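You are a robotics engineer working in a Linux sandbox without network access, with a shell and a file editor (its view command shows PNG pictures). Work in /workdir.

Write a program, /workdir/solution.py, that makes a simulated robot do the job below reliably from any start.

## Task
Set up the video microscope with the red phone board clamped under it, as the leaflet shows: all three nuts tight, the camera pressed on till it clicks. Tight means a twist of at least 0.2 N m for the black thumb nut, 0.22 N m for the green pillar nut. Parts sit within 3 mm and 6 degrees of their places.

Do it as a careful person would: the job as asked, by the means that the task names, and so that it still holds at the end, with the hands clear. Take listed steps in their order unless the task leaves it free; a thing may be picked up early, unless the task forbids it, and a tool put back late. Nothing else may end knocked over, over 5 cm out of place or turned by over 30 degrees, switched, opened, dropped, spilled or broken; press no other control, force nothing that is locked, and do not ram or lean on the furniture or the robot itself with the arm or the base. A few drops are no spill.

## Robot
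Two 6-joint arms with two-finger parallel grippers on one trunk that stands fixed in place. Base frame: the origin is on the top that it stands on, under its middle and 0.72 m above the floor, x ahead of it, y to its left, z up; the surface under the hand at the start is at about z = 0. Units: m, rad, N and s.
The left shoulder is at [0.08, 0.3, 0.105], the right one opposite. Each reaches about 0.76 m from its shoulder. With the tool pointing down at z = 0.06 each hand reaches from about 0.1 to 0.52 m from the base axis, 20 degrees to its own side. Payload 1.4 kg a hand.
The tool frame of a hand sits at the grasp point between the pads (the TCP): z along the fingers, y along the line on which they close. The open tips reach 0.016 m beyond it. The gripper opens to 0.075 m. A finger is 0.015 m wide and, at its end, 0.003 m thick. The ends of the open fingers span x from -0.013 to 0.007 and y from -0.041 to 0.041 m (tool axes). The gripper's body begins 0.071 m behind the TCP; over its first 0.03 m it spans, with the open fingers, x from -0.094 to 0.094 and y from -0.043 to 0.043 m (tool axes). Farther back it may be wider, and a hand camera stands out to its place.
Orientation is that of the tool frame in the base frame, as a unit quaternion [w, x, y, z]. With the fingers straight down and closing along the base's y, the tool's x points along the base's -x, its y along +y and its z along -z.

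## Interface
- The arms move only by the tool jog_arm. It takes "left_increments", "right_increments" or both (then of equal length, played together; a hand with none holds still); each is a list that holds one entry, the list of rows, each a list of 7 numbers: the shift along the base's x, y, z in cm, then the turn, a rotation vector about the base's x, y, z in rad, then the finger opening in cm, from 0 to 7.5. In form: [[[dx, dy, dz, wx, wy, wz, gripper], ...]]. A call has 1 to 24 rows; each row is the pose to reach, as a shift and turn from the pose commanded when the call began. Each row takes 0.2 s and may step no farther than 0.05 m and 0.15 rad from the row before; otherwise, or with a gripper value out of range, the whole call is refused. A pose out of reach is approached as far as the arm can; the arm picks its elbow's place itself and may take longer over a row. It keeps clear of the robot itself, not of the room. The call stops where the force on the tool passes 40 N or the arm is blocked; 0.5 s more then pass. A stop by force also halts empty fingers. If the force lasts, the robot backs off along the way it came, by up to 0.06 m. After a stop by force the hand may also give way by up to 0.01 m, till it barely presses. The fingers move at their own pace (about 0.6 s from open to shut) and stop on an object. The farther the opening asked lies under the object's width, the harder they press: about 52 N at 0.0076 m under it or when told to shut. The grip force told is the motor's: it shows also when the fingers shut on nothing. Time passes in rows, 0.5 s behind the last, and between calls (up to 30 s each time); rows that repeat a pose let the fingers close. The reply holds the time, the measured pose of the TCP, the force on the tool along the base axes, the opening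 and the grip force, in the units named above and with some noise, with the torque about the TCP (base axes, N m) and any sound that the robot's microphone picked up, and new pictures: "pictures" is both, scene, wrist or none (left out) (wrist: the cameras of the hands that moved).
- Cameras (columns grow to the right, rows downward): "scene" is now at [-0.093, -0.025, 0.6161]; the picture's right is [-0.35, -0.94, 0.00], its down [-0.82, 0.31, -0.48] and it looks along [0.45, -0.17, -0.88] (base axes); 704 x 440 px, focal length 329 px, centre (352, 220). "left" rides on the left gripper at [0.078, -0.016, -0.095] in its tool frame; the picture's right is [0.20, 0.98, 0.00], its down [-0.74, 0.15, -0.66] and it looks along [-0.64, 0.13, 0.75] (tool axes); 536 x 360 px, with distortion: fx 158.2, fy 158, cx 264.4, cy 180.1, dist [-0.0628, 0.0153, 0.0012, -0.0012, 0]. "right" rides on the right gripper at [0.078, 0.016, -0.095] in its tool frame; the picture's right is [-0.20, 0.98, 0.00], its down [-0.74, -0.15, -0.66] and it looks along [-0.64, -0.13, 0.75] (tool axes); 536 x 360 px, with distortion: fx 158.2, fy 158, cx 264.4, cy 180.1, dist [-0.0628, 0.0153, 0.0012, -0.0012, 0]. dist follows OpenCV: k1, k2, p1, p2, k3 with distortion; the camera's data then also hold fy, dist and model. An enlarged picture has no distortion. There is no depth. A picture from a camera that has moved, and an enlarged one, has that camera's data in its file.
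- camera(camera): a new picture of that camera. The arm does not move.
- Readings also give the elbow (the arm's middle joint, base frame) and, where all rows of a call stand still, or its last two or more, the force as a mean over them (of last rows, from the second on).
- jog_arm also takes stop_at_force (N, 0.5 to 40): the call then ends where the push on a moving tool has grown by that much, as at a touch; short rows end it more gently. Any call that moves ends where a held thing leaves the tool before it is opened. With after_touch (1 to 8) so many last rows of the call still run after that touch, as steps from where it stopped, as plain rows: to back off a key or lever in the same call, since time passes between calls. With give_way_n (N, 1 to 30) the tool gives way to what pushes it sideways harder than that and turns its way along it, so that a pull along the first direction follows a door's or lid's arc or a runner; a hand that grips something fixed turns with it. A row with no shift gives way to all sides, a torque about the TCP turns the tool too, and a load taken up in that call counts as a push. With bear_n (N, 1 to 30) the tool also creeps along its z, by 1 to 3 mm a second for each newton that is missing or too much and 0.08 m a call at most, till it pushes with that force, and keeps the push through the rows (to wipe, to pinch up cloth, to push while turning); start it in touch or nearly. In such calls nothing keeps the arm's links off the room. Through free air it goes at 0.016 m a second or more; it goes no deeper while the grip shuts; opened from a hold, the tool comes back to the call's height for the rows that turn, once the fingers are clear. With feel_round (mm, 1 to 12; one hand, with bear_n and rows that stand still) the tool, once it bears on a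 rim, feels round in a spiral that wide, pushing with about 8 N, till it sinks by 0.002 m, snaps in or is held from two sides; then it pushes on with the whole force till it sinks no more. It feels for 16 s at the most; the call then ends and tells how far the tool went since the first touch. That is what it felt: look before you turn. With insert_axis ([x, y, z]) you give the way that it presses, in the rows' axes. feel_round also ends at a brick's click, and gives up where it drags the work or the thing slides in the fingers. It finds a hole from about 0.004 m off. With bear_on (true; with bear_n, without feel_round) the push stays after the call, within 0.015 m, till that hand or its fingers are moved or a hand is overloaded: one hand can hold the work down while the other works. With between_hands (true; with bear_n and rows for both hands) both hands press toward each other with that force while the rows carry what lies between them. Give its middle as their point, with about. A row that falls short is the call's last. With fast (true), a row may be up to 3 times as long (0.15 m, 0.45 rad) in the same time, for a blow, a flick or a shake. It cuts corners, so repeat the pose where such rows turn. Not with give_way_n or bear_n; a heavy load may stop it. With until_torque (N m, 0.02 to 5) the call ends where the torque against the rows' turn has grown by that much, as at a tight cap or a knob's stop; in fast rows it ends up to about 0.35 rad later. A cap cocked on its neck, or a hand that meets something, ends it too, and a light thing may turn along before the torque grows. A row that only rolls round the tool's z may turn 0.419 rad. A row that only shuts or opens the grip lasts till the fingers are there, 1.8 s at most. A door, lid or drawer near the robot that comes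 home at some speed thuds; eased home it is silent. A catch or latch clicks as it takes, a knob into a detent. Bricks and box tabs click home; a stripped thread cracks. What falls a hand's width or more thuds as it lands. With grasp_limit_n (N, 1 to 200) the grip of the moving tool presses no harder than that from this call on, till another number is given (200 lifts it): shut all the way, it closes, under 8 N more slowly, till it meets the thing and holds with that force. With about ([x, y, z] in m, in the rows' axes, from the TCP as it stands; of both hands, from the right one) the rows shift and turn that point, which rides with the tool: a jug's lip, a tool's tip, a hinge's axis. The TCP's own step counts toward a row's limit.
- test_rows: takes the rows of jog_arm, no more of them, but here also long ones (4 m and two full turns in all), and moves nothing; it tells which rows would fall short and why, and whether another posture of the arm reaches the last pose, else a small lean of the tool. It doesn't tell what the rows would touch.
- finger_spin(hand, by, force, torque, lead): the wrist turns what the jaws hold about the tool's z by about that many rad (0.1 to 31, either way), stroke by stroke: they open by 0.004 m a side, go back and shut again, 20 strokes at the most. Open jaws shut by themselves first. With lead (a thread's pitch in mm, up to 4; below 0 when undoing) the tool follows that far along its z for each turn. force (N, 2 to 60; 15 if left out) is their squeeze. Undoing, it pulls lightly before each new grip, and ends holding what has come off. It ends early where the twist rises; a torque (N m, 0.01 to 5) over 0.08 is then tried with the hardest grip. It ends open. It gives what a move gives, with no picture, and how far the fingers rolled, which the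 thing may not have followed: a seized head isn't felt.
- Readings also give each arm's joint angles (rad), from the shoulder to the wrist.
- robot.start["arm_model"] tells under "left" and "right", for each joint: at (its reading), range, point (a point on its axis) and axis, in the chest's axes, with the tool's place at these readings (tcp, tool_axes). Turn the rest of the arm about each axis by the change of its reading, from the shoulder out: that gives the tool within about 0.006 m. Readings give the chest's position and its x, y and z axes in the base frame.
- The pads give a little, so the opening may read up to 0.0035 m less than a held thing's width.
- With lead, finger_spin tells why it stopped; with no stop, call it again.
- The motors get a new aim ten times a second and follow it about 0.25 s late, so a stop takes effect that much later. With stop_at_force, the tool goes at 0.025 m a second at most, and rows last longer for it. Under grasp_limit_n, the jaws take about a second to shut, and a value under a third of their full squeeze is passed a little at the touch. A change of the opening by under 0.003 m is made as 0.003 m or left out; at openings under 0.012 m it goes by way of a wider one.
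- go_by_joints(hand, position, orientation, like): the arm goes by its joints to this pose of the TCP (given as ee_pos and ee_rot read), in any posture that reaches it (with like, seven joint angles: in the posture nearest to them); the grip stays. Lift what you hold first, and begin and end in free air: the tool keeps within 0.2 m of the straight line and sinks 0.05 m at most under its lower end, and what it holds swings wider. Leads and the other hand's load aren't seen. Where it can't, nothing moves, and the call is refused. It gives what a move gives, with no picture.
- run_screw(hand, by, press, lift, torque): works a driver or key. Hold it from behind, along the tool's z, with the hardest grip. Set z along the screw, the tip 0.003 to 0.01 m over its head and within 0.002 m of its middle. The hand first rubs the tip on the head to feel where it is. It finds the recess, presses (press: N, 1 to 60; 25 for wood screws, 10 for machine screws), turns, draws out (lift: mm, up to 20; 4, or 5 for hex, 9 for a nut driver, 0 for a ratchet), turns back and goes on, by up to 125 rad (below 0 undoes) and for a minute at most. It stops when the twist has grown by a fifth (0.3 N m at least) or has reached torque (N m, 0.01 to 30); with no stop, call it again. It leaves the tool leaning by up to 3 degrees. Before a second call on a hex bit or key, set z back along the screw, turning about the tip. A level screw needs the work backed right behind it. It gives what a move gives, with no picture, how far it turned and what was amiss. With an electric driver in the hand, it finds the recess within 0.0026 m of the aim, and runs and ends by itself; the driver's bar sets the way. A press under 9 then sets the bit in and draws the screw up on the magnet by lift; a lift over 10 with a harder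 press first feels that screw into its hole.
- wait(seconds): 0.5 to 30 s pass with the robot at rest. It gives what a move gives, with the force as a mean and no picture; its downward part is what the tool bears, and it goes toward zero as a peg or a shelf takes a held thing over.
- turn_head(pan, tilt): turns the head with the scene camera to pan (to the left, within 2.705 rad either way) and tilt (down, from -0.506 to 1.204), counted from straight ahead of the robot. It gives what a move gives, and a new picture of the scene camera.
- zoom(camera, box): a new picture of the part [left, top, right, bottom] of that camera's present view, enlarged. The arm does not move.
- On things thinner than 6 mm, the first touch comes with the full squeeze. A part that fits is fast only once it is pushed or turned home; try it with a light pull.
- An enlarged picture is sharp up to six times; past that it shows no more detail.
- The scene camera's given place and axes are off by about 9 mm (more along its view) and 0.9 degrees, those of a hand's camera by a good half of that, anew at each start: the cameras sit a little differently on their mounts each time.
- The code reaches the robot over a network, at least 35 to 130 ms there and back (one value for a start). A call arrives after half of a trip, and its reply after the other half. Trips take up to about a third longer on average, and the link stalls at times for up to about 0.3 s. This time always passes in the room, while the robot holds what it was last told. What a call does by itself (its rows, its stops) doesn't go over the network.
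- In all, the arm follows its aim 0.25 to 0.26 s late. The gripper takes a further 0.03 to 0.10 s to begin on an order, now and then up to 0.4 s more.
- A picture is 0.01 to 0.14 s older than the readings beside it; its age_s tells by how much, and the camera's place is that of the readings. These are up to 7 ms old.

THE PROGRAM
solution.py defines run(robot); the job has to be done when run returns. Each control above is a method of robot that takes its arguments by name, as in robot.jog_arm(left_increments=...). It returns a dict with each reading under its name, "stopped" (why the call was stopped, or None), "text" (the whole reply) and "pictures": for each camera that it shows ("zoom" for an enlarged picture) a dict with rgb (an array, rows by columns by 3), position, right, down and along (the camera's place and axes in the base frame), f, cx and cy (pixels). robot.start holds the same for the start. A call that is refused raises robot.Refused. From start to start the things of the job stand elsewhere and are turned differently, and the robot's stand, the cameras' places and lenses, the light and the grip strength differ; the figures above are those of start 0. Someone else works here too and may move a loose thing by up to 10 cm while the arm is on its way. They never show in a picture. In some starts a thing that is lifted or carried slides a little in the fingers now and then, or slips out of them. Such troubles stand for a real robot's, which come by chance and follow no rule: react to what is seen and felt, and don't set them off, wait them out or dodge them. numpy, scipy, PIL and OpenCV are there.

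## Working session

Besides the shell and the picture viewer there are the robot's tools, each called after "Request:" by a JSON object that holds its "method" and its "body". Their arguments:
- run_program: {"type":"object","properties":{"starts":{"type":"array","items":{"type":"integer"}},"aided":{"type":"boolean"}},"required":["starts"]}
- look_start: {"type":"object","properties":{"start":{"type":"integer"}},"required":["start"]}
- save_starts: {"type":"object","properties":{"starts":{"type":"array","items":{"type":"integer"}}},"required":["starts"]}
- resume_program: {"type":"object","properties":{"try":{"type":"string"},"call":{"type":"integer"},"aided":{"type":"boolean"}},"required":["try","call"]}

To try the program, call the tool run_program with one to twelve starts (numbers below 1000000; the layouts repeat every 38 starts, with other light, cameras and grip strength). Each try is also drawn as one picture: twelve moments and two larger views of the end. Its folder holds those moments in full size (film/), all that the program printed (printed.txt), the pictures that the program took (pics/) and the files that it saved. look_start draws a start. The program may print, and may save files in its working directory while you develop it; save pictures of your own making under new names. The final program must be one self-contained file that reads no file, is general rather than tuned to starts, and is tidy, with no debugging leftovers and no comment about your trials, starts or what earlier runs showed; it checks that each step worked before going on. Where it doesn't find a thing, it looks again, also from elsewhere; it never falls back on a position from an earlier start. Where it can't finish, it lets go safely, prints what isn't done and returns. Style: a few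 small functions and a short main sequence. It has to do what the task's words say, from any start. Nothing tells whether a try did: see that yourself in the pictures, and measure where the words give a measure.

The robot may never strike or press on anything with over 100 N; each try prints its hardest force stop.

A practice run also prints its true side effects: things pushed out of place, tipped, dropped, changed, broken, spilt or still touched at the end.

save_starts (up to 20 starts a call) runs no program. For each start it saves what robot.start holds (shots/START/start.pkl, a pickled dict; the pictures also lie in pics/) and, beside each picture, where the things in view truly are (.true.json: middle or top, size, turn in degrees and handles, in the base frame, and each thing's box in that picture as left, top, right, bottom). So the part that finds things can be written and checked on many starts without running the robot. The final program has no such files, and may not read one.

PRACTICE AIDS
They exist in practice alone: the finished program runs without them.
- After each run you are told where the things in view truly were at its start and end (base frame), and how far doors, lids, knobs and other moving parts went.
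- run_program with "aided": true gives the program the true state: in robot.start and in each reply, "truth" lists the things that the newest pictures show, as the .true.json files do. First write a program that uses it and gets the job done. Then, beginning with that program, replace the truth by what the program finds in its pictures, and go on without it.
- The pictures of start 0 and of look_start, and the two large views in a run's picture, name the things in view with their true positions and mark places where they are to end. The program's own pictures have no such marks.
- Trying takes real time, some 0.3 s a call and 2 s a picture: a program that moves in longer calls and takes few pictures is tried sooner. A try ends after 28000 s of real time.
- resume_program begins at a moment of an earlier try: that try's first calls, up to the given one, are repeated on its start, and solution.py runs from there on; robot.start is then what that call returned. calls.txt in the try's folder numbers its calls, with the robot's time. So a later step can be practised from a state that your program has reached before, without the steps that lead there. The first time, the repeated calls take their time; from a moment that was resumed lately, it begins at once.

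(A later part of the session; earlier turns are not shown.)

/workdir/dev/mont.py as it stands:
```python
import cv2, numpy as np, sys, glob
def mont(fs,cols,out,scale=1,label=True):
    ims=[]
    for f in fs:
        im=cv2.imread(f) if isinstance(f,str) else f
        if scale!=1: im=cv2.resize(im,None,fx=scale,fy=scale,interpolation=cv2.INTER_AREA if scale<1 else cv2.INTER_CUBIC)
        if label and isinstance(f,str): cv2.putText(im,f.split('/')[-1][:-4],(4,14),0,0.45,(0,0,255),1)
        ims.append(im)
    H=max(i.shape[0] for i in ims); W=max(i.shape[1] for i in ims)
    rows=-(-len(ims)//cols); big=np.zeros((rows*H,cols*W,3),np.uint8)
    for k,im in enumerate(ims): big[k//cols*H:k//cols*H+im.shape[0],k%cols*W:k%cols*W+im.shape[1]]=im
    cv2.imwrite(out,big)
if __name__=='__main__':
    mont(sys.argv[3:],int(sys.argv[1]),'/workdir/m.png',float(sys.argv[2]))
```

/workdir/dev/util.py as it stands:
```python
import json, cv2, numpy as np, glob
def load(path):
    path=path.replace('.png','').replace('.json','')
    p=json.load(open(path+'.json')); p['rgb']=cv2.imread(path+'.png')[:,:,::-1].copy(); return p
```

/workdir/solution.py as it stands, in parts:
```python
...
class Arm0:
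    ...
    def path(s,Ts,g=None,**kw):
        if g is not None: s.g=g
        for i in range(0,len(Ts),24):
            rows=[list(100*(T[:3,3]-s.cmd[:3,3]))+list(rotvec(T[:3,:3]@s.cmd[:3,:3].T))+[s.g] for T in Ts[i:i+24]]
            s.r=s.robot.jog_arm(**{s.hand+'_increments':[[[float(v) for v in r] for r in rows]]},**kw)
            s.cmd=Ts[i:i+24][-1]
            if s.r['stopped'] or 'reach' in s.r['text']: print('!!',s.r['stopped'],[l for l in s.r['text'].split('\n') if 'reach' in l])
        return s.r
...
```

```bash
cd /workdir
mkdir -p dev/src; cat > dev/src/00_base.py <<'EOF'
"""Sets up the video microscope as its leaflet shows.

Every part has a small solid model. Its place is found by fitting that model's edges to enlarged pictures, both
where it lies and in the fingers, and it is then steered onto its seat relative to the stand seen in the same view.
Lengths are in mm, angles in rad; poses are 4 x 4 matrices in the base frame.
"""
import math
from dataclasses import dataclass, field

import cv2
import numpy as np
from scipy import ndimage
from scipy.spatial.transform import Rotation

PI = math.pi
UP = np.array([0.0, 0.0, 1.0])


class Trouble(Exception):
    """A step did not work out."""


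# ---------------------------------------------------------------- poses

def rx(a):
    c, s = math.cos(a), math.sin(a)
    return np.array([[1, 0, 0], [0, c, -s], [0, s, c]])


def ry(a):
    c, s = math.cos(a), math.sin(a)
    return np.array([[c, 0, s], [0, 1, 0], [-s, 0, c]])


def rz(a):
    c, s = math.cos(a), math.sin(a)
    return np.array([[c, -s, 0], [s, c, 0], [0, 0, 1]])


def rot(vector):
    return cv2.Rodrigues(np.array(vector, float))[0]


def rotvec(R):
    return Rotation.from_matrix(R).as_rotvec()


def pose(p=(0, 0, 0), R=None):
    T = np.eye(4)
    T[:3, 3] = p
    if R is not None:
        T[:3, :3] = R
    return T


def inv(T):
    return pose(-T[:3, :3].T @ T[:3, 3], T[:3, :3].T)


def apply(T, points):
    return np.asarray(points) @ T[:3, :3].T + T[:3, 3]


def moved(T, d):
    """T shifted by d[:3] and turned about its own origin by d[3:], both in the axes that T is given in."""
    return pose(T[:3, 3] + d[:3], rot(d[3:]) @ T[:3, :3])


def gap(A, B):
    """The move that takes A to B."""
    return np.r_[B[:3, 3] - A[:3, 3], rotvec(B[:3, :3] @ A[:3, :3].T)]


def lifted(T, height):
    return pose(T[:3, 3] + UP * height, T[:3, :3])


def yaw_of(T):
    return math.atan2(T[1, 0] - T[0, 1], T[0, 0] + T[1, 1])


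def norm(v):
    return float(np.linalg.norm(v))


def unit(v):
    return v / np.maximum(np.linalg.norm(v, axis=-1, keepdims=True), 1e-9)


def dots(a, b):
    return np.einsum('...i,...i->...', a, b)


EOF
cat > dev/src/10_solid.py <<'EOF'
# ---------------------------------------------------------------- solids

def rect(x0, x1, y0, y1, radius=0.0):
    """A rectangle's outline, anticlockwise, with corners of that radius."""
    x0, x1 = sorted((x0, x1))
    y0, y1 = sorted((y0, y1))
    arc = np.linspace(0, PI / 2, 5 if radius > 3 else 4 if radius else 1)
    corners = (x1 - radius, y1 - radius), (x0 + radius, y1 - radius), (x0 + radius, y0 + radius), (x1 - radius, y0 + radius)
    return np.array([(x + radius * math.cos(a + k * PI / 2), y + radius * math.sin(a + k * PI / 2))
                     for k, (x, y) in enumerate(corners) for a in arc])


def square(side, radius=0.0, x=0.0):
    return rect(x - side / 2, x + side / 2, -side / 2, side / 2, radius)


def disc(radius, x=0.0, y=0.0):
    count = 16 if radius < 6 else 32
    a = np.arange(count) * 2 * PI / count
    return np.c_[np.cos(a), np.sin(a)] * radius * (1 + (PI / count) ** 2 / 3) + (x, y)


class Solid:
    """A convex block between two heights, with holes (outline, floor height) going down from its top."""

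    def __init__(self, outline, z0, z1, colour, top=None, holes=(), fillet=0.0, at=None, edges=True):
        self.at = np.eye(4) if at is None else at
        self.colour, self.fillet, self.rims = np.array(colour, float), fillet, []
        self.corners, self.planes = self.block(outline, outline if top is None else top, z0, z1, 1)
        self.holes = [self.block(hole, hole, floor, z1, -1, floor <= z0)[1] for hole, floor in holes]
        self.middle = (self.corners.max(0) + self.corners.min(0)) / 2
        self.radius = np.linalg.norm(self.corners - self.middle, axis=1).max()
        if not edges:
            self.rims = []

    def block(self, lower, upper, z0, z1, sign, through=True):
        """Corners and planes of the block (sign 1) or of a hole (-1); its edges are added to self.rims."""
        lo, hi = (apply(self.at, np.c_[outline, np.full(len(outline), z)]) for outline, z in ((lower, z0), (upper, z1)))
        lo_next, hi_next = np.roll(lo, -1, 0), np.roll(hi, -1, 0)
        sides = unit(np.cross(hi_next - lo, hi - lo_next))
        up = np.tile(self.at[:3, 2], (len(lo), 1))
        self.rims.append((hi, hi_next, up, sign * sides))
        if through:
            self.rims.append((lo, lo_next, -up, sign * sides))
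        if sign > 0:
            self.rims.append((lo, hi, sides, np.roll(sides, 1, 0)))
        normals = np.r_[sides, up[:1], -up[:1]]
        extra = 0.01 * (sign < 0)
        return np.r_[lo, hi], (normals, np.r_[dots(sides, lo + hi_next) / 2, up[0] @ hi[0] + extra, extra - up[0] @ lo[0]])

    def hit(self, origin, rays):
        """Depth, surface normal and whether that is inside a hole, for rays from one origin."""
        def span(planes):
            normals, offsets = planes
            slope = rays @ normals.T
            t = (offsets - normals @ origin) / np.where(np.abs(slope) < 1e-9, 1e-9, slope)
            enter, leave = np.where(slope < 0, t, -np.inf), np.where(slope >= 0, t, np.inf)
            return enter.max(1), leave.min(1), normals[enter.argmax(1)], normals[leave.argmin(1)]

        near, far, normal, _ = span(self.planes)
        inner = np.zeros(len(rays), bool)
        for hole in self.holes:
            enter, leave, _, wall = span(hole)
            inside = (enter <= near) & (near < leave)
            near, normal, inner = np.where(inside, leave, near), np.where(inside[:, None], -wall, normal), inner | inside
        return np.where((near < far) & (near > 0), near, np.inf), normal, inner


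class Shape:
    """A thing made of solids, with points spread along all their edges."""

    def __init__(self, solids, spacing=1.2):
        self.solids = solids
        self.corners = np.concatenate([s.corners for s in solids])
        self.lo, self.hi = self.corners.min(0), self.corners.max(0)
        self.middle, self.radius = (self.lo + self.hi) / 2, norm(self.hi - self.lo) / 2
        self.centres, self.radii = np.array([s.middle for s in solids]), np.array([s.radius for s in solids])
        rims = [(*rim, np.full(len(rim[0]), s.fillet)) for s in solids for rim in s.rims]
        if rims:
            a, b, n1, n2, fillet = (np.concatenate(column) for column in zip(*rims))
            length = np.linalg.norm(b - a, axis=1)
            count = np.clip(length / spacing + 0.637, 1, 48).astype(int)
            edge = np.repeat(np.arange(len(a)), count)
            share = (np.arange(len(edge)) - np.repeat(np.cumsum(count) - count, count) + 0.5) / count[edge]
            self.points = a[edge] + (b - a)[edge] * share[:, None]
            self.along, self.n1, self.n2 = unit(b - a)[edge], n1[edge], n2[edge]
            self.fillet, self.length = fillet[edge], (length / count)[edge]


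TABLE_COLOUR = np.array([125.0, 158.0, 143.0])


def cast(scene, origin, rays):
    """Depth, rough colour and index in the scene (a list of (shape, pose); -1 is the table) that the rays meet."""
    depth, colour = np.full(len(rays), np.inf), np.tile(TABLE_COLOUR, (len(rays), 1))
    owner = np.full(len(rays), -1)
    for index, (shape, T) in enumerate(scene):
        o, d = (origin - T[:3, 3]) @ T[:3, :3], rays @ T[:3, :3]
        toward = shape.centres - o
        near = (d @ toward.T) ** 2 > dots(toward, toward) - shape.radii ** 2
        for k in np.flatnonzero(near.any(0)):
            rows = np.flatnonzero(near[:, k])
            t, normal, inner = shape.solids[k].hit(o, d[rows])
            first = t < depth[rows]
            shade = (0.58 + 0.42 * (normal[first] @ T[2, :3])) * np.where(inner[first], 0.6, 1)
            rows = rows[first]
            depth[rows], colour[rows], owner[rows] = t[first], shape.solids[k].colour * shade[:, None], index
    return depth, colour, owner


EOF
cat > dev/src/20_vision.py <<'EOF'
# ---------------------------------------------------------------- fitting models to pictures

class View:
    """An undistorted picture and the pose T of its camera."""

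    def __init__(self, picture, T=None):
        self.f, self.centre = picture['f'], np.array([picture['cx'], picture['cy']]) - 0.5
        self.told = pose(1000 * np.array(picture['position']),
                         rot(rotvec(np.array([picture['right'], picture['down'], picture['along']]).T)))
        self.T = self.told if T is None else T
        rgb = np.ascontiguousarray(picture['rgb'], np.float32)
        if picture.get('dist') is not None:
            K = np.array([[self.f, 0, self.centre[0]], [0, picture['fy'], self.centre[1]], [0, 0, 1]])
            rgb = cv2.undistort(rgb, K, np.array(picture['dist'], float), None, np.r_[K[:1], [[0, self.f, K[1, 2]]], K[2:]])
        self.rgb, self.size, self.blurred = rgb, np.array(rgb.shape[1::-1]), {}

    def project(self, points):
        v = (points - self.T[:3, 3]) @ self.T[:3, :3]
        return self.f * v[..., :2] / np.maximum(v[..., 2:], 1e-3) + self.centre

    def rays(self, pixels):
        v = (np.asarray(pixels, float) - self.centre) / self.f
        return unit(np.concatenate([v, np.ones_like(v[..., :1])], -1)) @ self.T[:3, :3].T

    def on_level(self, pixels, z):
        rays = self.rays(pixels)
        return self.T[:3, 3] + rays * (z - self.T[2, 3]) / np.minimum(rays[..., 2:], -1e-3)

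    def scale(self, point):
        """Pixels per mm at that point."""
        return self.f / max((point - self.T[:3, 3]) @ self.T[:3, 2], 20.0)

    def inside(self, pixels, margin=3):
        return ((pixels > margin) & (pixels < self.size - 1 - margin)).all(-1)

    def colours(self, pixels, blur=0.7):
        if blur not in self.blurred:
            self.blurred[blur] = cv2.GaussianBlur(self.rgb, (0, 0), blur)
        at = np.asarray(pixels, np.float32)
        grid = at if at.ndim == 3 else at[None]
        found = cv2.remap(self.blurred[blur], grid, None, cv2.INTER_LINEAR, borderMode=cv2.BORDER_REPLICATE)
        return found.reshape(at.shape[:-1] + (3,))


class Edges:
    """Those edge points of a shape at pose T that the view should show, and the change of colour across each."""

    def __init__(self, view, shape, T, others=(), most=420):
        eye = apply(inv(T), view.T[:3, 3])
        sight = unit(shape.points - eye)
        front1, front2 = dots(sight, shape.n1) < 0, dots(sight, shape.n2) < 0
        outline = front1 != front2
        rows = np.flatnonzero(outline | (front1 & (dots(shape.n1, shape.n2) < 0.85)))
        rows = rows[view.inside(view.project(apply(T, shape.points[rows])), 4)]
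        reach = np.cumsum(shape.length[rows] * np.linalg.norm(np.cross(shape.along[rows], sight[rows]), axis=1))
        step = max(3.0 / view.scale(apply(T, shape.middle)), reach[-1] / (2 * most) if len(rows) else 0)
        rows = rows[np.diff(reach // step, prepend=0) > 0]
        both = shape.n1[rows] + shape.n2[rows]
        grazed = unit(np.cross(shape.along[rows], sight[rows]))
        grazed = np.where(outline[rows, None], grazed * np.sign(dots(grazed, both))[:, None], unit(both))
        rounding = shape.fillet[rows, None] * (grazed - both / (1 + dots(shape.n1[rows], shape.n2[rows]))[:, None])
        sharp = apply(T, shape.points[rows])
        pixels = view.project(sharp)
        tangent = unit(view.project(sharp + 0.1 * shape.along[rows] @ T[:3, :3].T) - pixels)
        normal = tangent[:, ::-1] * (1, -1)
        rays = view.rays(np.concatenate([pixels, pixels + 1.6 * normal, pixels - 1.6 * normal]))
        depth, colour, owner = (a.reshape(3, len(rows), *a.shape[1:]) for a in cast([(shape, T), *others], view.T[:3, 3], rays))
        distance = np.linalg.norm(sharp - view.T[:3, 3], axis=1)
        hidden = (depth[0] < distance - 0.6) | ((owner[1:] > 0) & (depth[1:] < distance - 3)).any(0)
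        change = colour[1] - colour[2]
        keep = ~hidden & (np.linalg.norm(change, axis=1) > 0.16 * colour[1:].mean((0, 2)) + 8) & (owner[1:] == 0).any(0)
        self.view, self.rows, self.normal, self.change = view, rows[keep], normal[keep], change[keep]
        self.local = (shape.points[rows] + rounding)[keep]
        self.outer = (owner[1:] != 0).any(0)[keep]

    def jacobian(self, T):
        """Pixels of the points, and how they shift across their edges as T is moved."""
        view, points = self.view, apply(T, self.local)
        v = (points - view.T[:3, 3]) @ view.T[:3, :3]
        slope = np.c_[self.normal, -dots(self.normal, v[:, :2]) / v[:, 2]] * view.f / v[:, 2:] @ view.T[:3, :3].T
        return view.project(points), np.c_[slope, np.cross(points - T[:3, 3], slope)]

    def response(self, pixels, half, blur):
        """How much the picture looks like the expected edge at pixels (points x places x 2); may exceed 1."""
        across = half * self.normal[:, None]
        a, b = self.view.colours(pixels + across, blur), self.view.colours(pixels - across, blur)
        along = dots(a - b, unit(self.change)[:, None])
        agreement = np.maximum(along, 0) / (np.linalg.norm(a - b, axis=2) + 1e-3)
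        return np.maximum(along, 0) * agreement / (6 + 0.075 * (a + b).mean(2))

    def peaks(self, T, reach):
        """Offsets across each edge at which the picture has an edge like it, and their weights."""
        pixels, _ = self.jacobian(T)
        steps = np.arange(-reach, reach + 1.0)
        line = pixels[:, None] + steps[None, :, None] * self.normal[:, None]
        sideways = (self.normal[:, ::-1] * (1.5, -1.5))[:, None]
        profile = sum(self.view.colours(line + k * sideways) for k in (-1, 0, 1)) / 3
        slope = profile[:, 2:] - profile[:, :-2]
        along = np.maximum(dots(slope, unit(self.change)[:, None]), 0)
        left, mid, right = along[:, :-2], along[:, 1:-1], along[:, 2:]
        strength = mid ** 2 / (np.linalg.norm(slope[:, 1:-1], axis=2) + 1e-3) / (5 + 0.1 * profile[:, 2:-2].mean(2))
        weight = np.where((mid >= left) & (mid > right), strength ** 2 / (1 + strength ** 2), 0)
        offset = steps[2:-2] + np.clip((right - left) / (2 * (2 * mid - left - right) + 1e-6), -0.5, 0.5)
        best = np.argsort(-weight, axis=1)[:, :5]
        return pixels, np.take_along_axis(offset, best, 1), np.take_along_axis(weight, best, 1)


@dataclass
class Fit:
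    T: np.ndarray
    score: float = 0.0                                      # share of the expected edges that were found
    count: int = 0                                          # edge points in sight
    info: np.ndarray = field(default_factory=lambda: np.zeros((6, 6)))   # inverse covariance from the pictures
    pull: np.ndarray = field(default_factory=lambda: np.zeros(6))        # info times the move that they alone ask for


def refine(views, shape, T, prior, cov, others=(), reaches=(10, 5)):
    """Moves T till the shape's edges lie on those of the pictures; prior and cov tell what was known before."""
    stiffness, result = np.linalg.inv(cov), Fit(T)
    for reach in reaches:
        edges = [e for e in (Edges(view, shape, T, others) for view in views) if len(e.local) >= 6]
        if not edges:
            return Fit(T)
        found = [e.peaks(T, reach + 2) for e in edges]
        for sigma in np.geomspace(max(reach / 2.5, 1.2), 0.9, 7):
            info, pull, support = np.zeros((6, 6)), np.zeros(6), []
            for e, (start, offset, weight) in zip(edges, found):
                pixels, J = e.jacobian(T)
                miss = offset - dots(pixels - start, e.normal)[:, None]
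                like = weight * np.exp(-0.5 * (miss / sigma) ** 2)
                share = like / (like.sum(1, keepdims=True) + 0.12)
                noise = (0.3 ** 2 + (0.08 * e.view.scale(apply(T, shape.middle))) ** 2) * max(1, len(J) / 25) * sigma
                info += (J.T * share.sum(1)) @ J / noise
                pull += J.T @ (share * miss).sum(1) / noise
                support.append(np.minimum((weight * np.exp(-0.5 * (miss / 1.3) ** 2)).max(1) / 0.6, 1))
            step = np.linalg.solve(info + stiffness, pull + stiffness @ gap(T, prior))
            T, support = moved(T, step), np.concatenate(support)
            result = Fit(T, float(support.mean()), len(support), info, pull - info @ step)
    return result


EOF
cat > dev/shapes_par.py <<'EOF'
# parametric shapes for measuring (dev only)
WHITE,BLACK,STEEL=(228,230,230),(66,66,73),(175,178,182)
def stand(p):
    S=[Solid(rect(p['x0'],p['x1'],-p['hy'],p['hy'],p['r']),0,p['h'],WHITE,fillet=p['fil'])]
    h=p['h']
    for sy in (1,-1):
        for sx in (1,-1):
            S+=[Solid(rect(sx*p['lx0'],sx*p['lx1'],sy*p['lya'],sy*p['lyb']),h,h+p['lh'],BLACK,fillet=0.3),
                Solid(rect(sx*p['lxa'],sx*p['lxb'],sy*p['ly0'],sy*p['ly1']),h,h+p['lh'],BLACK,fillet=0.3)]
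        t=h+p['bh']
        S+=[Solid(rect(-p['bx'],p['bx'],sy*p['by0'],sy*p['by1']),h,t,BLACK,fillet=0.3),
            Solid(disc(p['sr'],0,sy*p['sy']),t,p['st']-1.2,STEEL),Solid(disc(p['sr'],0,sy*p['sy']),p['st']-1.2,p['st'],(240,240,240),top=disc(p['sr']-1,0,sy*p['sy'])),
            Solid(disc(p['dr'],0,sy*p['dy']),t,p['dt']-1.2,STEEL),Solid(disc(p['dr'],0,sy*p['dy']),p['dt']-1.2,p['dt'],(240,240,240),top=disc(p['dr']-1,0,sy*p['dy']))]
    px=p['px']
    S+=[Solid(square(p['pw'],0,px),h,p['p1'],(235,238,242)),Solid(square(p['pw'],0,px),p['p1'],p['p2'],(200,203,210),top=square(p['pt'],0,px)),
        Solid(disc(p['tr'],px),p['p2'],p['top']-1.3,STEEL),Solid(disc(p['tr'],px),p['top']-1.3,p['top'],(200,200,205),top=disc(p['tr']-1,px))]
    return Shape(S)
PAR={'stand':(stand,dict(x0=-56,x1=105,hy=100,r=10,h=14,fil=1.5,lx0=29.5,lx1=32,lya=41,lyb=54,lxa=16.5,lxb=30,ly0=53.5,ly1=56,lh=3.5,bh=6,bx=11,by0=57.5,by1=91,sr=3,sy=67.2,st=44,dr=2.5,dy=84.4,dt=28,px=83,pw=20,p1=171,p2=177,pt=14,tr=4,top=198))}
EOF
cat > dev/lib.py <<'EOF'
import glob, pickle, json, sys, os
sys.path.insert(0,'/workdir/dev')
for _f in sorted(glob.glob('/workdir/dev/src/*.py')): exec(compile(open(_f).read(),_f,'exec'))
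from mont import mont
from util import load
np.set_printoptions(precision=2,suppress=True,linewidth=170)
def overlay(view,items,others=(),up=1,gamma=1):
    im=np.clip(255*(np.clip(view.rgb,0,255)/255)**gamma,0,255).astype('u1')[:,:,::-1].copy()
    if up!=1: im=cv2.resize(im,None,fx=up,fy=up,interpolation=cv2.INTER_CUBIC)
    for k,(shape,T) in enumerate(items):
        e=Edges(view,shape,T,[it for j,it in enumerate(items) if j!=k]+list(others))
        if len(e.local)==0: continue
        px,off,w=e.peaks(T,5); good=(w*np.exp(-0.5*(off/1.3)**2)).max(1)>0.3
        for u,g in zip(px,good):
            u=(u+0.5)*up-0.5
            cv2.circle(im,(int(round(u[0])),int(round(u[1]))),0 if up==1 else 1,(0,255,0) if g else (0,0,255),-1)
    return im
def shift_search(view,shape,T,others=(),rng=40):
    e=Edges(view,shape,T,others,most=150); px,_=e.jacobian(T)
    g=np.arange(-rng,rng+1,2.0); S=np.stack(np.meshgrid(g,g),-1).reshape(-1,2)
    r=e.response(px[:,None]+S[None],2.0,1.5); sc=(r*r/(1+r*r)).mean(0); return S[sc.argmax()],sc.max()
def bundle(make,par,obs,free,its=4,par_sig=2.0,reach=5,verbose=True):
    """obs: list of [views, T, prior, cov, others]; fits poses and parameters"""
    par=dict(par); par0=dict(par)
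    for it in range(its):
        sh=make(par); D=[]
        for k in free:
            q=dict(par); q[k]+=1e-4; s2=make(q); D.append((s2.points-sh.points)/1e-4 if s2.points.shape==sh.points.shape else sh.points*0)
        D=np.array(D); n=len(free); H=np.eye(n)/par_sig**2; g=np.array([(par0[k]-par[k]) for k in free])/par_sig**2; sc=[]
        for o in obs:
            views,T,prior,cov,others=o
            f=refine(views,sh,T,prior,cov,others,(reach,)); o[1]=T=f.T; sc.append(f.score)
            A=np.zeros((6+n,6+n)); b=np.zeros(6+n); A[:6,:6]=np.linalg.inv(cov); b[:6]=A[:6,:6]@gap(T,prior)
            for v in views:
                e=Edges(v,sh,T,others,most=2000)
                if len(e.local)<6: continue
                px,off,w=e.peaks(T,reach+3); _,J=e.jacobian(T); sig=max(1.0,reach/2*0.7**it)
                like=w*np.exp(-0.5*(off/sig)**2); share=like/(like.sum(1,keepdims=True)+0.12)
                Jp=np.einsum('ni,kni->nk',J[:,:3]@T[:3,:3],D[:,e.rows]); F=np.c_[J,Jp]
                A+=(F.T*share.sum(1))@F/2; b+=F.T@(share*off).sum(1)/2
            K=A[6:,:6]@np.linalg.inv(A[:6,:6]); H+=A[6:,6:]-K@A[:6,6:]; g+=b[6:]-K@b[:6]
        d=np.linalg.solve(H,g)
        for k,x in zip(free,d): par[k]+=x
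    sd=np.sqrt(np.diag(np.linalg.inv(H)))
    if verbose: print(' '.join(f'{k}={par[k]:.2f}'+(f'({s:.1f})' if s>0.1 else '') for k,s in zip(free,sd)),'| scores',np.round(sc,2))
    return par
EOF
cat > dev/t_stand.py <<'EOF'
exec(open('/workdir/dev/lib.py').read()); exec(open('/workdir/dev/shapes_par.py').read())
import time
log=pickle.load(open('runs/009_start0/log.pkl','rb'))
make,par=PAR['stand']; sh=make(par); T0=pose([277.5,-85,0])
cov=np.diag([10,10,10,.05,.05,.05])**2
obs=[];ims=[]
for i in range(27):
    v=View(log[i]['pic']); best=None
    t=time.time()
    for yaw in (-0.1,-0.05,0,0.05,0.1):
        T=pose(T0[:3,3],rz(yaw)); s,sc=shift_search(v,sh,T,rng=50)
        T[:3,3]=v.on_level(v.project(T[:3,3]+[0,0,14])+s,14)-[0,0,14]
        f=refine([v],sh,T,T0,cov,reaches=(14,10,5))
        if best is None or f.score>best.score: best=f
    print(i,'%.2f'%best.score,best.count,gap(T0,best.T)*[1,1,1,57.3,57.3,57.3],'%.2f'%(time.time()-t))
    obs.append([[v],best.T,T0,cov,()])
free=[k for k in par if k not in('fil','hy','h')]
par=bundle(make,par,obs,free,its=8)
pickle.dump((par,[o[1] for o in obs]),open('dev/stand_fit.pkl','wb'))
mont([overlay(obs[i][0][0],[(make(par),obs[i][1])],up=1.5) for i in (2,20,23,25)],2,'m.png')
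EOF
python3 dev/t_stand.py
```

```text
0 0.84 600 [ 8.05  2.88  5.78  1.01  0.06 -2.6 ] 0.54
1 0.88 588 [ 6.39  6.67  6.72  1.47  0.08 -2.4 ] 0.46
2 0.80 659 [ 2.57  3.77  5.74  2.06 -1.17 -2.95] 0.59
3 0.89 585 [ 7.63  7.88  7.8   1.7  -0.1  -2.84] 0.64
4 0.79 640 [ 4.    0.63  4.98  1.34 -1.01 -2.99] 0.60
5 0.83 587 [ 8.52  4.35  7.02  1.31  0.15 -2.66] 0.60
6 0.81 602 [ 7.56  4.19  6.73  0.53  0.22 -2.73] 0.65
7 0.80 667 [ 2.37  3.53  5.58  2.02 -1.38 -2.91] 0.60
8 0.79 647 [ 3.94  1.54  5.53  1.75 -1.03 -3.25] 0.61
9 0.81 603 [ 8.15  4.05  6.45  1.04  0.2  -2.69] 0.66
10 0.87 605 [ 8.27  7.62  8.35  1.72 -0.34 -2.48] 0.62
11 0.81 632 [ 3.62  0.84  4.67  1.43 -1.14 -2.99] 0.61
12 0.87 606 [ 8.54  7.14  8.6   1.85 -0.26 -2.67] 0.62
13 0.85 596 [ 8.2   2.67  5.09  0.93 -0.02 -2.46] 0.61
14 0.76 591 [-4.02 -2.82 -0.98 -1.67  2.05  2.85] 0.63
15 0.85 591 [-13.46  -7.91   0.42  -1.77   3.23   2.85] 0.65
16 0.87 570 [-13.18  -7.1    1.17  -1.84   3.45   2.69] 0.62
17 0.83 614 [-13.08  -8.13   2.12  -1.86   2.88   2.87] 0.66
18 0.74 627 [-3.27 -5.78 -0.73 -2.57  2.72  2.51] 0.61
19 0.87 584 [-12.78  -6.91   1.02  -1.8    3.44   2.75] 0.61
20 0.77 630 [-3.49 -4.24  0.54 -1.27  1.79  2.84] 0.66
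21 0.89 578 [-13.4   -6.71  -2.06  -2.04   3.28   2.75] 0.62
22 0.75 607 [ 1.85  7.52  4.42  0.9  -0.68 -2.75] 0.62
23 0.74 578 [ 1.03 10.83  6.67  1.94 -1.   -2.58] 0.60
24 0.75 620 [-7.4   3.75  4.83  0.16 -0.31 -2.65] 0.65
25 0.80 599 [-6.61  7.72  3.95  0.69 -0.52 -2.67] 0.65
26 0.80 568 [ 5.07  7.52  6.9   1.75 -1.25 -2.66] 0.62
x0=-55.04 x1=105.09 r=10.22(0.1) lx0=29.02 lx1=31.40 lya=40.47 lyb=55.42 lxa=16.64 lxb=31.40 ly0=52.78 ly1=55.40 lh=4.95 bh=6.80 bx=9.92 by0=57.16 by1=89.95 sr=2.37 sy=65.92 st=44.48(0.1) dr=1.19 dy=83.24 dt=29.72(0.1) px=82.87 pw=19.90 p1=170.31(0.1) p2=175.07(0.1) pt=14.19(0.1) tr=3.90 top=197.21(0.2) | scores [0.87 0.91 0.85 0.93 0.91 0.87 0.83 0.84 0.84 0.85 0.91 0.92 0.9  0.89 0.88 0.88 0.91 0.86 0.85 0.92 0.88 0.92 0.78 0.79 0.84 0.84 0.81]
```

View /workdir/m.png

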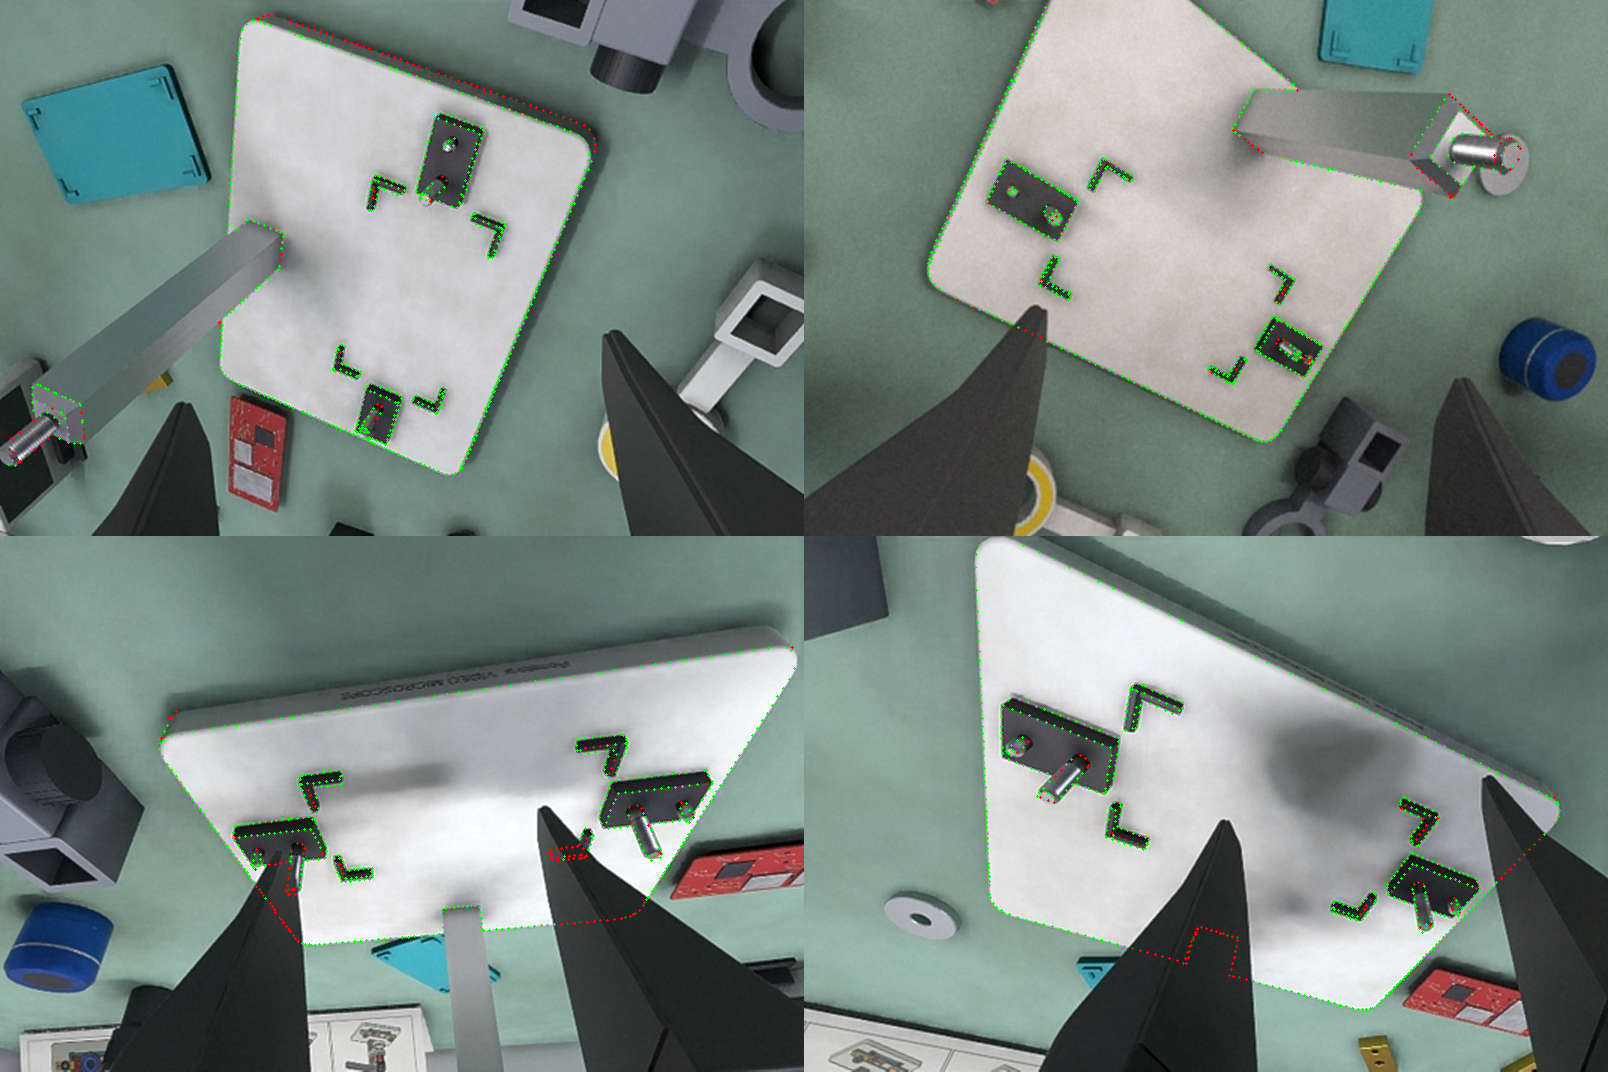

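```bash
cd /workdir
cat > dev/src/30_kin.py <<'EOF'
# ---------------------------------------------------------------- kinematics

SIDE = {'left': 1, 'right': -1}
UPPER_ARM, FOREARM, FOREARM_BEND, WRIST, HAND = 264.0, 252.2, 0.2405, 74.0, np.array([44.0, 0.0, 166.3])
Q_LOW = np.array([-2.58, -1.535, 0.035, -1.535, -1.535, -2.059])
Q_HIGH = np.array([2.58, 2.059, 3.054, 1.535, 1.535, 2.059])


def links(hand, q):
    """The shoulder, elbow, wrist and hand points, and the tool's pose, at these joint angles."""
    R = rz(q[0])
    shoulder = np.array([60, 300 * SIDE[hand], 105]) + 20 * R[:, 0]
    elbow = shoulder + UPPER_ARM * (R @ ry(q[1])[:, 2])
    wrist = elbow + FOREARM * (R @ ry(q[1] + q[2] - FOREARM_BEND)[:, 2])
    R = R @ ry(q[1] + q[2] + q[3])
    root = wrist + WRIST * R[:, 2]
    R = R @ rx(q[4]) @ rz(q[5])
    return shoulder, elbow, wrist, root, pose(root + R @ HAND, R)


def fk(hand, q):
    return links(hand, q)[4]


def ik(hand, T):
    """Joint angles for that tool pose (limits are not checked), or None out of reach."""
    w = T[:3, 3] - T[:3, :3] @ HAND - (60, 300 * SIDE[hand], 105)
    turn = math.atan2(w[1], w[0])
    M = rz(-turn) @ T[:3, :3]
    pitch = math.atan2(M[0, 2], M[2, 2]) % (2 * PI)
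    out, up = math.hypot(w[0], w[1]) - 20 - WRIST * math.sin(pitch), w[2] - WRIST * math.cos(pitch)
    c = (out * out + up * up - UPPER_ARM ** 2 - FOREARM ** 2) / (2 * UPPER_ARM * FOREARM)
    if abs(c) > 1:
        return None
    bend = math.acos(c)
    lean = math.atan2(out, up) - math.atan2(FOREARM * math.sin(bend), UPPER_ARM + FOREARM * c)
    bend += FOREARM_BEND
    return np.array([turn, lean, bend, pitch - lean - bend, -math.asin(np.clip(M[1, 2], -1, 1)), math.atan2(M[1, 0], M[1, 1])])


def jacobian(hand, q):
    """The tool's move (shift, turn) for each joint's turn."""
    shoulder, elbow, wrist, root, T = links(hand, q)
    R = rz(q[0])
    axes = np.array([UP, R[:, 1], R[:, 1], R[:, 1], R @ ry(q[1] + q[2] + q[3])[:, 0], T[:3, 2]])
    points = np.array([shoulder - 20 * R[:, 0], shoulder, elbow, wrist, root, root])
    return np.c_[np.cross(axes, T[:3, 3] - points), axes].T


EOF
cat > dev/t_kin.py <<'EOF'
exec(open('/workdir/dev/lib.py').read())
from scipy.optimize import least_squares
log=pickle.load(open('runs/009_start0/log.pkl','rb'))
par,Ts=pickle.load(open('dev/stand_fit.pkl','rb'))
S=pose([277,-85,1])
def grav(h,q):
    sh,el,wr,root,T=links(h,q); R=rz(q[0])
    axes=np.array([UP,R[:,1],R[:,1],R[:,1],R@ry(q[1]+q[2]+q[3])[:,0],T[:3,2]]); pts=[sh,sh,el,wr,root,root]
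    ms=[((sh+el)/2,1.4,1),((el+wr)/2,1.0,2),((wr+root)/2,0.45,3),(root+T[:3,2]*20,0.4,4),(root+T[:3,2]*80,0.6,5)]
    return np.array([sum(np.cross(c-pts[j],[0,0,-9.81*m])@axes[j] for c,m,l in ms if l>=j) for j in range(6)])/1000
for h in ('right','left'):
    D=[]
    for l,T in zip(log,Ts):
        if l['hand']!=h: continue
        v=View(l['pic']); Tr=l['T'].copy(); Tr[:3,3]*=1000
        M=inv(Tr)@v.told; D.append((v.told,S@inv(T)@v.told,M))
    M=D[0][2].copy(); M[:3,3]=np.mean([d[2][:3,3] for d in D],0); M[:3,:3]=Rotation.from_matrix([d[2][:3,:3] for d in D]).mean().as_matrix()
    print(h,'mount',M[:3,3],np.round(M[:3,:3].T,4).tolist())
    Q=[ik(h,d[0]@inv(M)) for d in D]
    for mode in (0,1):
        def res(x,show=False):
            out=[]
            for q,d in zip(Q,D):
                dq=x[:6]/1000+(x[12:18]/1000*grav(h,q) if mode else 0)
                Tt=moved(fk(h,q+dq),x[18:24]*[1,1,1,1e-3,1e-3,1e-3]); 
                e=gap(Tt,d[1]@inv(moved(M,x[6:12]*[1,1,1,1e-3,1e-3,1e-3])))*[1,1,1,1000,1000,1000]; out.append(e/[1,1,1,4,4,4])
                if show: print(q,grav(h,q),e,np.linalg.solve(jacobian(h,q),e*[1,1,1,1e-3,1e-3,1e-3])*1000)
            return np.r_[np.concatenate(out),x[:6]/50,x[6:9]/5,x[9:12]/8,x[12:18]/20,x[18:21]/0.5,x[21:]/[1,1,5]]
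        s=least_squares(res,np.zeros(24)); print('mode',mode,'cost',s.cost,'dq',s.x[:6],'mount',s.x[6:12],'comp',s.x[12:18],s.x[18:])
        if mode==1 and h=='right': res(s.x,True)
EOF
python3 dev/t_kin.py
```

```text
right mount [ 77.76  15.75 -95.14] [[-0.2011, 0.9796, 0.0004], [-0.7386, -0.1513, -0.6569], [-0.6435, -0.1324, 0.7539]]
mode 0 cost 27.097660294883823 dq [ -9.93  12.12 -19.28  31.14 -10.22 -61.08] mount [-0.54 -4.71  6.88  6.14 -6.52 -0.14] comp [ 0. -0. -0. -0. -0. -0.] [ 0.27  0.94  0.09 -0.77 -0.2  -2.24]
mode 1 cost 25.464218502610322 dq [-10.24  14.36 -38.57  32.36 -10.47 -61.67] mount [-0.49 -4.69  7.24  6.25 -5.56 -0.15] comp [ 0.   -0.54  3.55  0.29  8.33  0.  ] [ 0.11  0.81  0.1  -0.74 -0.41 -2.55]
[ 0.33 -0.39  1.79  1.48 -0.39  1.07] [ 0.    1.66  4.77  0.36  0.2  -0.  ] [-0.03  0.71  0.21  0.4  -0.39  2.26] [ 3.59  1.21 -1.36 -0.9   0.1   1.46]
[ 0.55 -0.34  1.71  1.5  -0.23  1.07] [0.   2.03 4.74 0.39 0.12 0.  ] [ 0.48  1.44  0.77 -5.77 -0.77 -4.51] [10.51  5.84 -8.89  2.33  9.19 13.38]
[ 0.98 -0.44  1.78  1.49  0.28 -0.99] [ 0.    1.25  4.74  0.43 -0.14  0.  ] [-0.34  0.23 -0.43 -0.46  0.88 -1.49] [2.43 0.76 1.07 0.14 0.74 4.03]
[ 0.73 -0.35  1.68  1.51 -0.09  1.24] [ 0.    1.88  4.7   0.43  0.05 -0.  ] [-0.26  0.11 -0.09 -0.41 -0.63  2.94] [ 1.54 -0.07  0.32 -0.29  0.27 -1.56]
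[ 0.76 -0.38  1.74  1.46  0.11 -1.3 ] [ 0.    1.74  4.79  0.46 -0.06 -0.  ] [-0.74  0.54 -0.21  0.15  0.6   0.02] [ 4.77 -0.44  0.91  0.37  1.02  4.69]
[ 0.46 -0.46  1.79  1.47 -0.31  1.23] [0.   1.16 4.75 0.47 0.16 0.  ] [-0.51  0.01  0.07  1.08 -1.37  2.84] [ 0.55 -1.79  1.07 -0.34 -1.11 -2.14]
[ 0.42 -0.34  1.74  1.49 -0.32  1.12] [ 0.    2.04  4.78  0.35  0.17 -0.  ] [-0.04  1.19  0.4  -2.48 -1.47  0.04] [ 8.37  1.63 -3.6  -0.82  4.85  7.75]
[ 0.97 -0.39  1.75  1.5   0.26 -0.99] [ 0.    1.63  4.74  0.4  -0.14 -0.  ] [-0.28  0.41 -0.61 -0.65  0.9  -2.24] [ 2.67  1.47  1.44 -0.56  1.03  4.99]
[ 0.84 -0.48  1.79  1.46  0.18 -1.16] [ 0.    1.02  4.75  0.5  -0.09 -0.  ] [-0.42  0.82 -0.35 -0.04  0.46  3.67] [ 4.5  -0.01  1.38 -0.87 -0.01  0.9 ]
[ 0.43 -0.34  1.74  1.48 -0.32  1.13] [0.   2.07 4.79 0.36 0.17 0.  ] [-0.35  1.33  0.56 -2.64 -1.16  1.83] [ 9.52  2.05 -4.63  0.44  4.74  7.06]
[ 0.68 -0.49  1.8   1.42 -0.15  1.56] [ 0.    0.93  4.8   0.57  0.07 -0.  ] [ 0.38 -1.16 -0.44  2.21 -0.35 -1.21] [-8.89 -3.87  4.7  -1.53 -4.45 -6.51]
[ 0.8  -0.35  1.72  1.46  0.14 -1.41] [ 0.    2.04  4.81  0.43 -0.07 -0.  ] [-0.06  0.24  0.18  0.27  0.97 -0.73] [ 0.56  1.49 -2.12  1.32 -0.45  1.51]
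[ 0.69 -0.54  1.84  1.4  -0.13  1.56] [ 0.    0.63  4.82  0.6   0.06 -0.  ] [-0.05 -0.97 -0.67  2.19 -1.66  3.43] [-7.62 -4.76  6.05 -2.71 -5.22 -9.84]
[ 0.3  -0.4   1.8   1.49 -0.41  1.07] [0.   1.57 4.77 0.35 0.21 0.  ] [-0.26  0.87  0.4  -0.52 -1.12  0.05] [ 6.16 -0.59 -1.44 -1.38  2.36  6.21]
[0.76 0.09 1.83 1.22 0.   0.75] [ 0.    5.51  4.8   0.01 -0.   -0.  ] [ 0.67  0.69  0.38 -0.93 -1.3  -0.12] [ 1.01  3.18 -5.2   1.72  1.58  1.13]
[ 0.86 -0.05  2.08  0.92  0.22  0.84] [ 0.    4.57  4.99  0.28 -0.12  0.  ] [-0.46 -1.01 -0.52  1.27  1.13 -1.78] [-2.2  -3.86  5.74 -2.12 -1.73 -0.09]
[ 0.88  0.19  1.84  1.11  0.01 -0.42] [ 0.    6.25  4.72  0.01 -0.    0.  ] [ 1.66 -1.17  0.61 -3.22 -0.92 -4.45] [-5.51  2.18 -4.58  4.27  2.76 -1.08]
[ 0.88  0.29  1.75  1.1  -0.    0.28] [ 0.    7.01  4.69 -0.    0.   -0.  ] [ 1.68 -1.05  0.61 -3.01 -0.28 -3.88] [-5.23  2.2  -5.08  5.02  2.13 -1.34]
[ 0.86 -0.03  2.09  1.02  0.18  1.25] [ 0.    4.52  4.75  0.08 -0.1  -0.  ] [-0.63  0.03 -0.44  0.75  0.01  1.68] [ 1.61 -1.51  3.28 -2.33 -0.5  -0.04]
left mount [ 77.82 -16.18 -94.72] [[0.2039, 0.979, 0.0004], [-0.7382, 0.154, -0.6568], [-0.6431, 0.1336, 0.7541]]
mode 0 cost 6.955069667945018 dq [-20.94   8.86  -0.32  -2.15 -44.66  49.79] mount [-3.89 -1.25 -3.57 -1.47 -2.36  1.82] comp [ 0.  0.  0.  0. -0. -0.] [-0.02 -0.16  0.06  0.29 -0.37  5.09]
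mode 1 cost 6.471316081964559 dq [-21.2   13.86  -6.09  -2.48 -44.98  49.06] mount [-3.95 -1.21 -3.27 -1.3  -2.4   1.79] comp [ 0.   -0.73  0.77  4.02 -0.46  0.  ] [-0.04 -0.11  0.04  0.27 -0.37  4.56]
```

```bash
cd /workdir
python3 - <<'EOF'
import sys,glob; sys.path.insert(0,'dev')
from mont import mont
import pickle,cv2,numpy as np
log=pickle.load(open('runs/009_start0/log.pkl','rb'))
def crop(i,x,y,w,h,k):
    im=log[i]['pic']['rgb'][y:y+h,x:x+w,::-1].copy(); im=(255*(im/255.)**0.7).astype('u1'); return cv2.resize(im,None,fx=k,fy=k,interpolation=cv2.INTER_CUBIC)
mont([crop(69,150,50,265,210,2),crop(39,130,20,330,262,1.6),crop(53,130,60,265,210,2),crop(59,130,60,265,210,2),crop(32,90,60,353,280,1.5),crop(30,130,30,353,280,1.5),crop(76,100,0,400,320,1.3),crop(57,90,50,330,262,1.6),crop(75,150,50,380,300,1.4)],3,'m.png')
EOF
```

```text
(no output)
```

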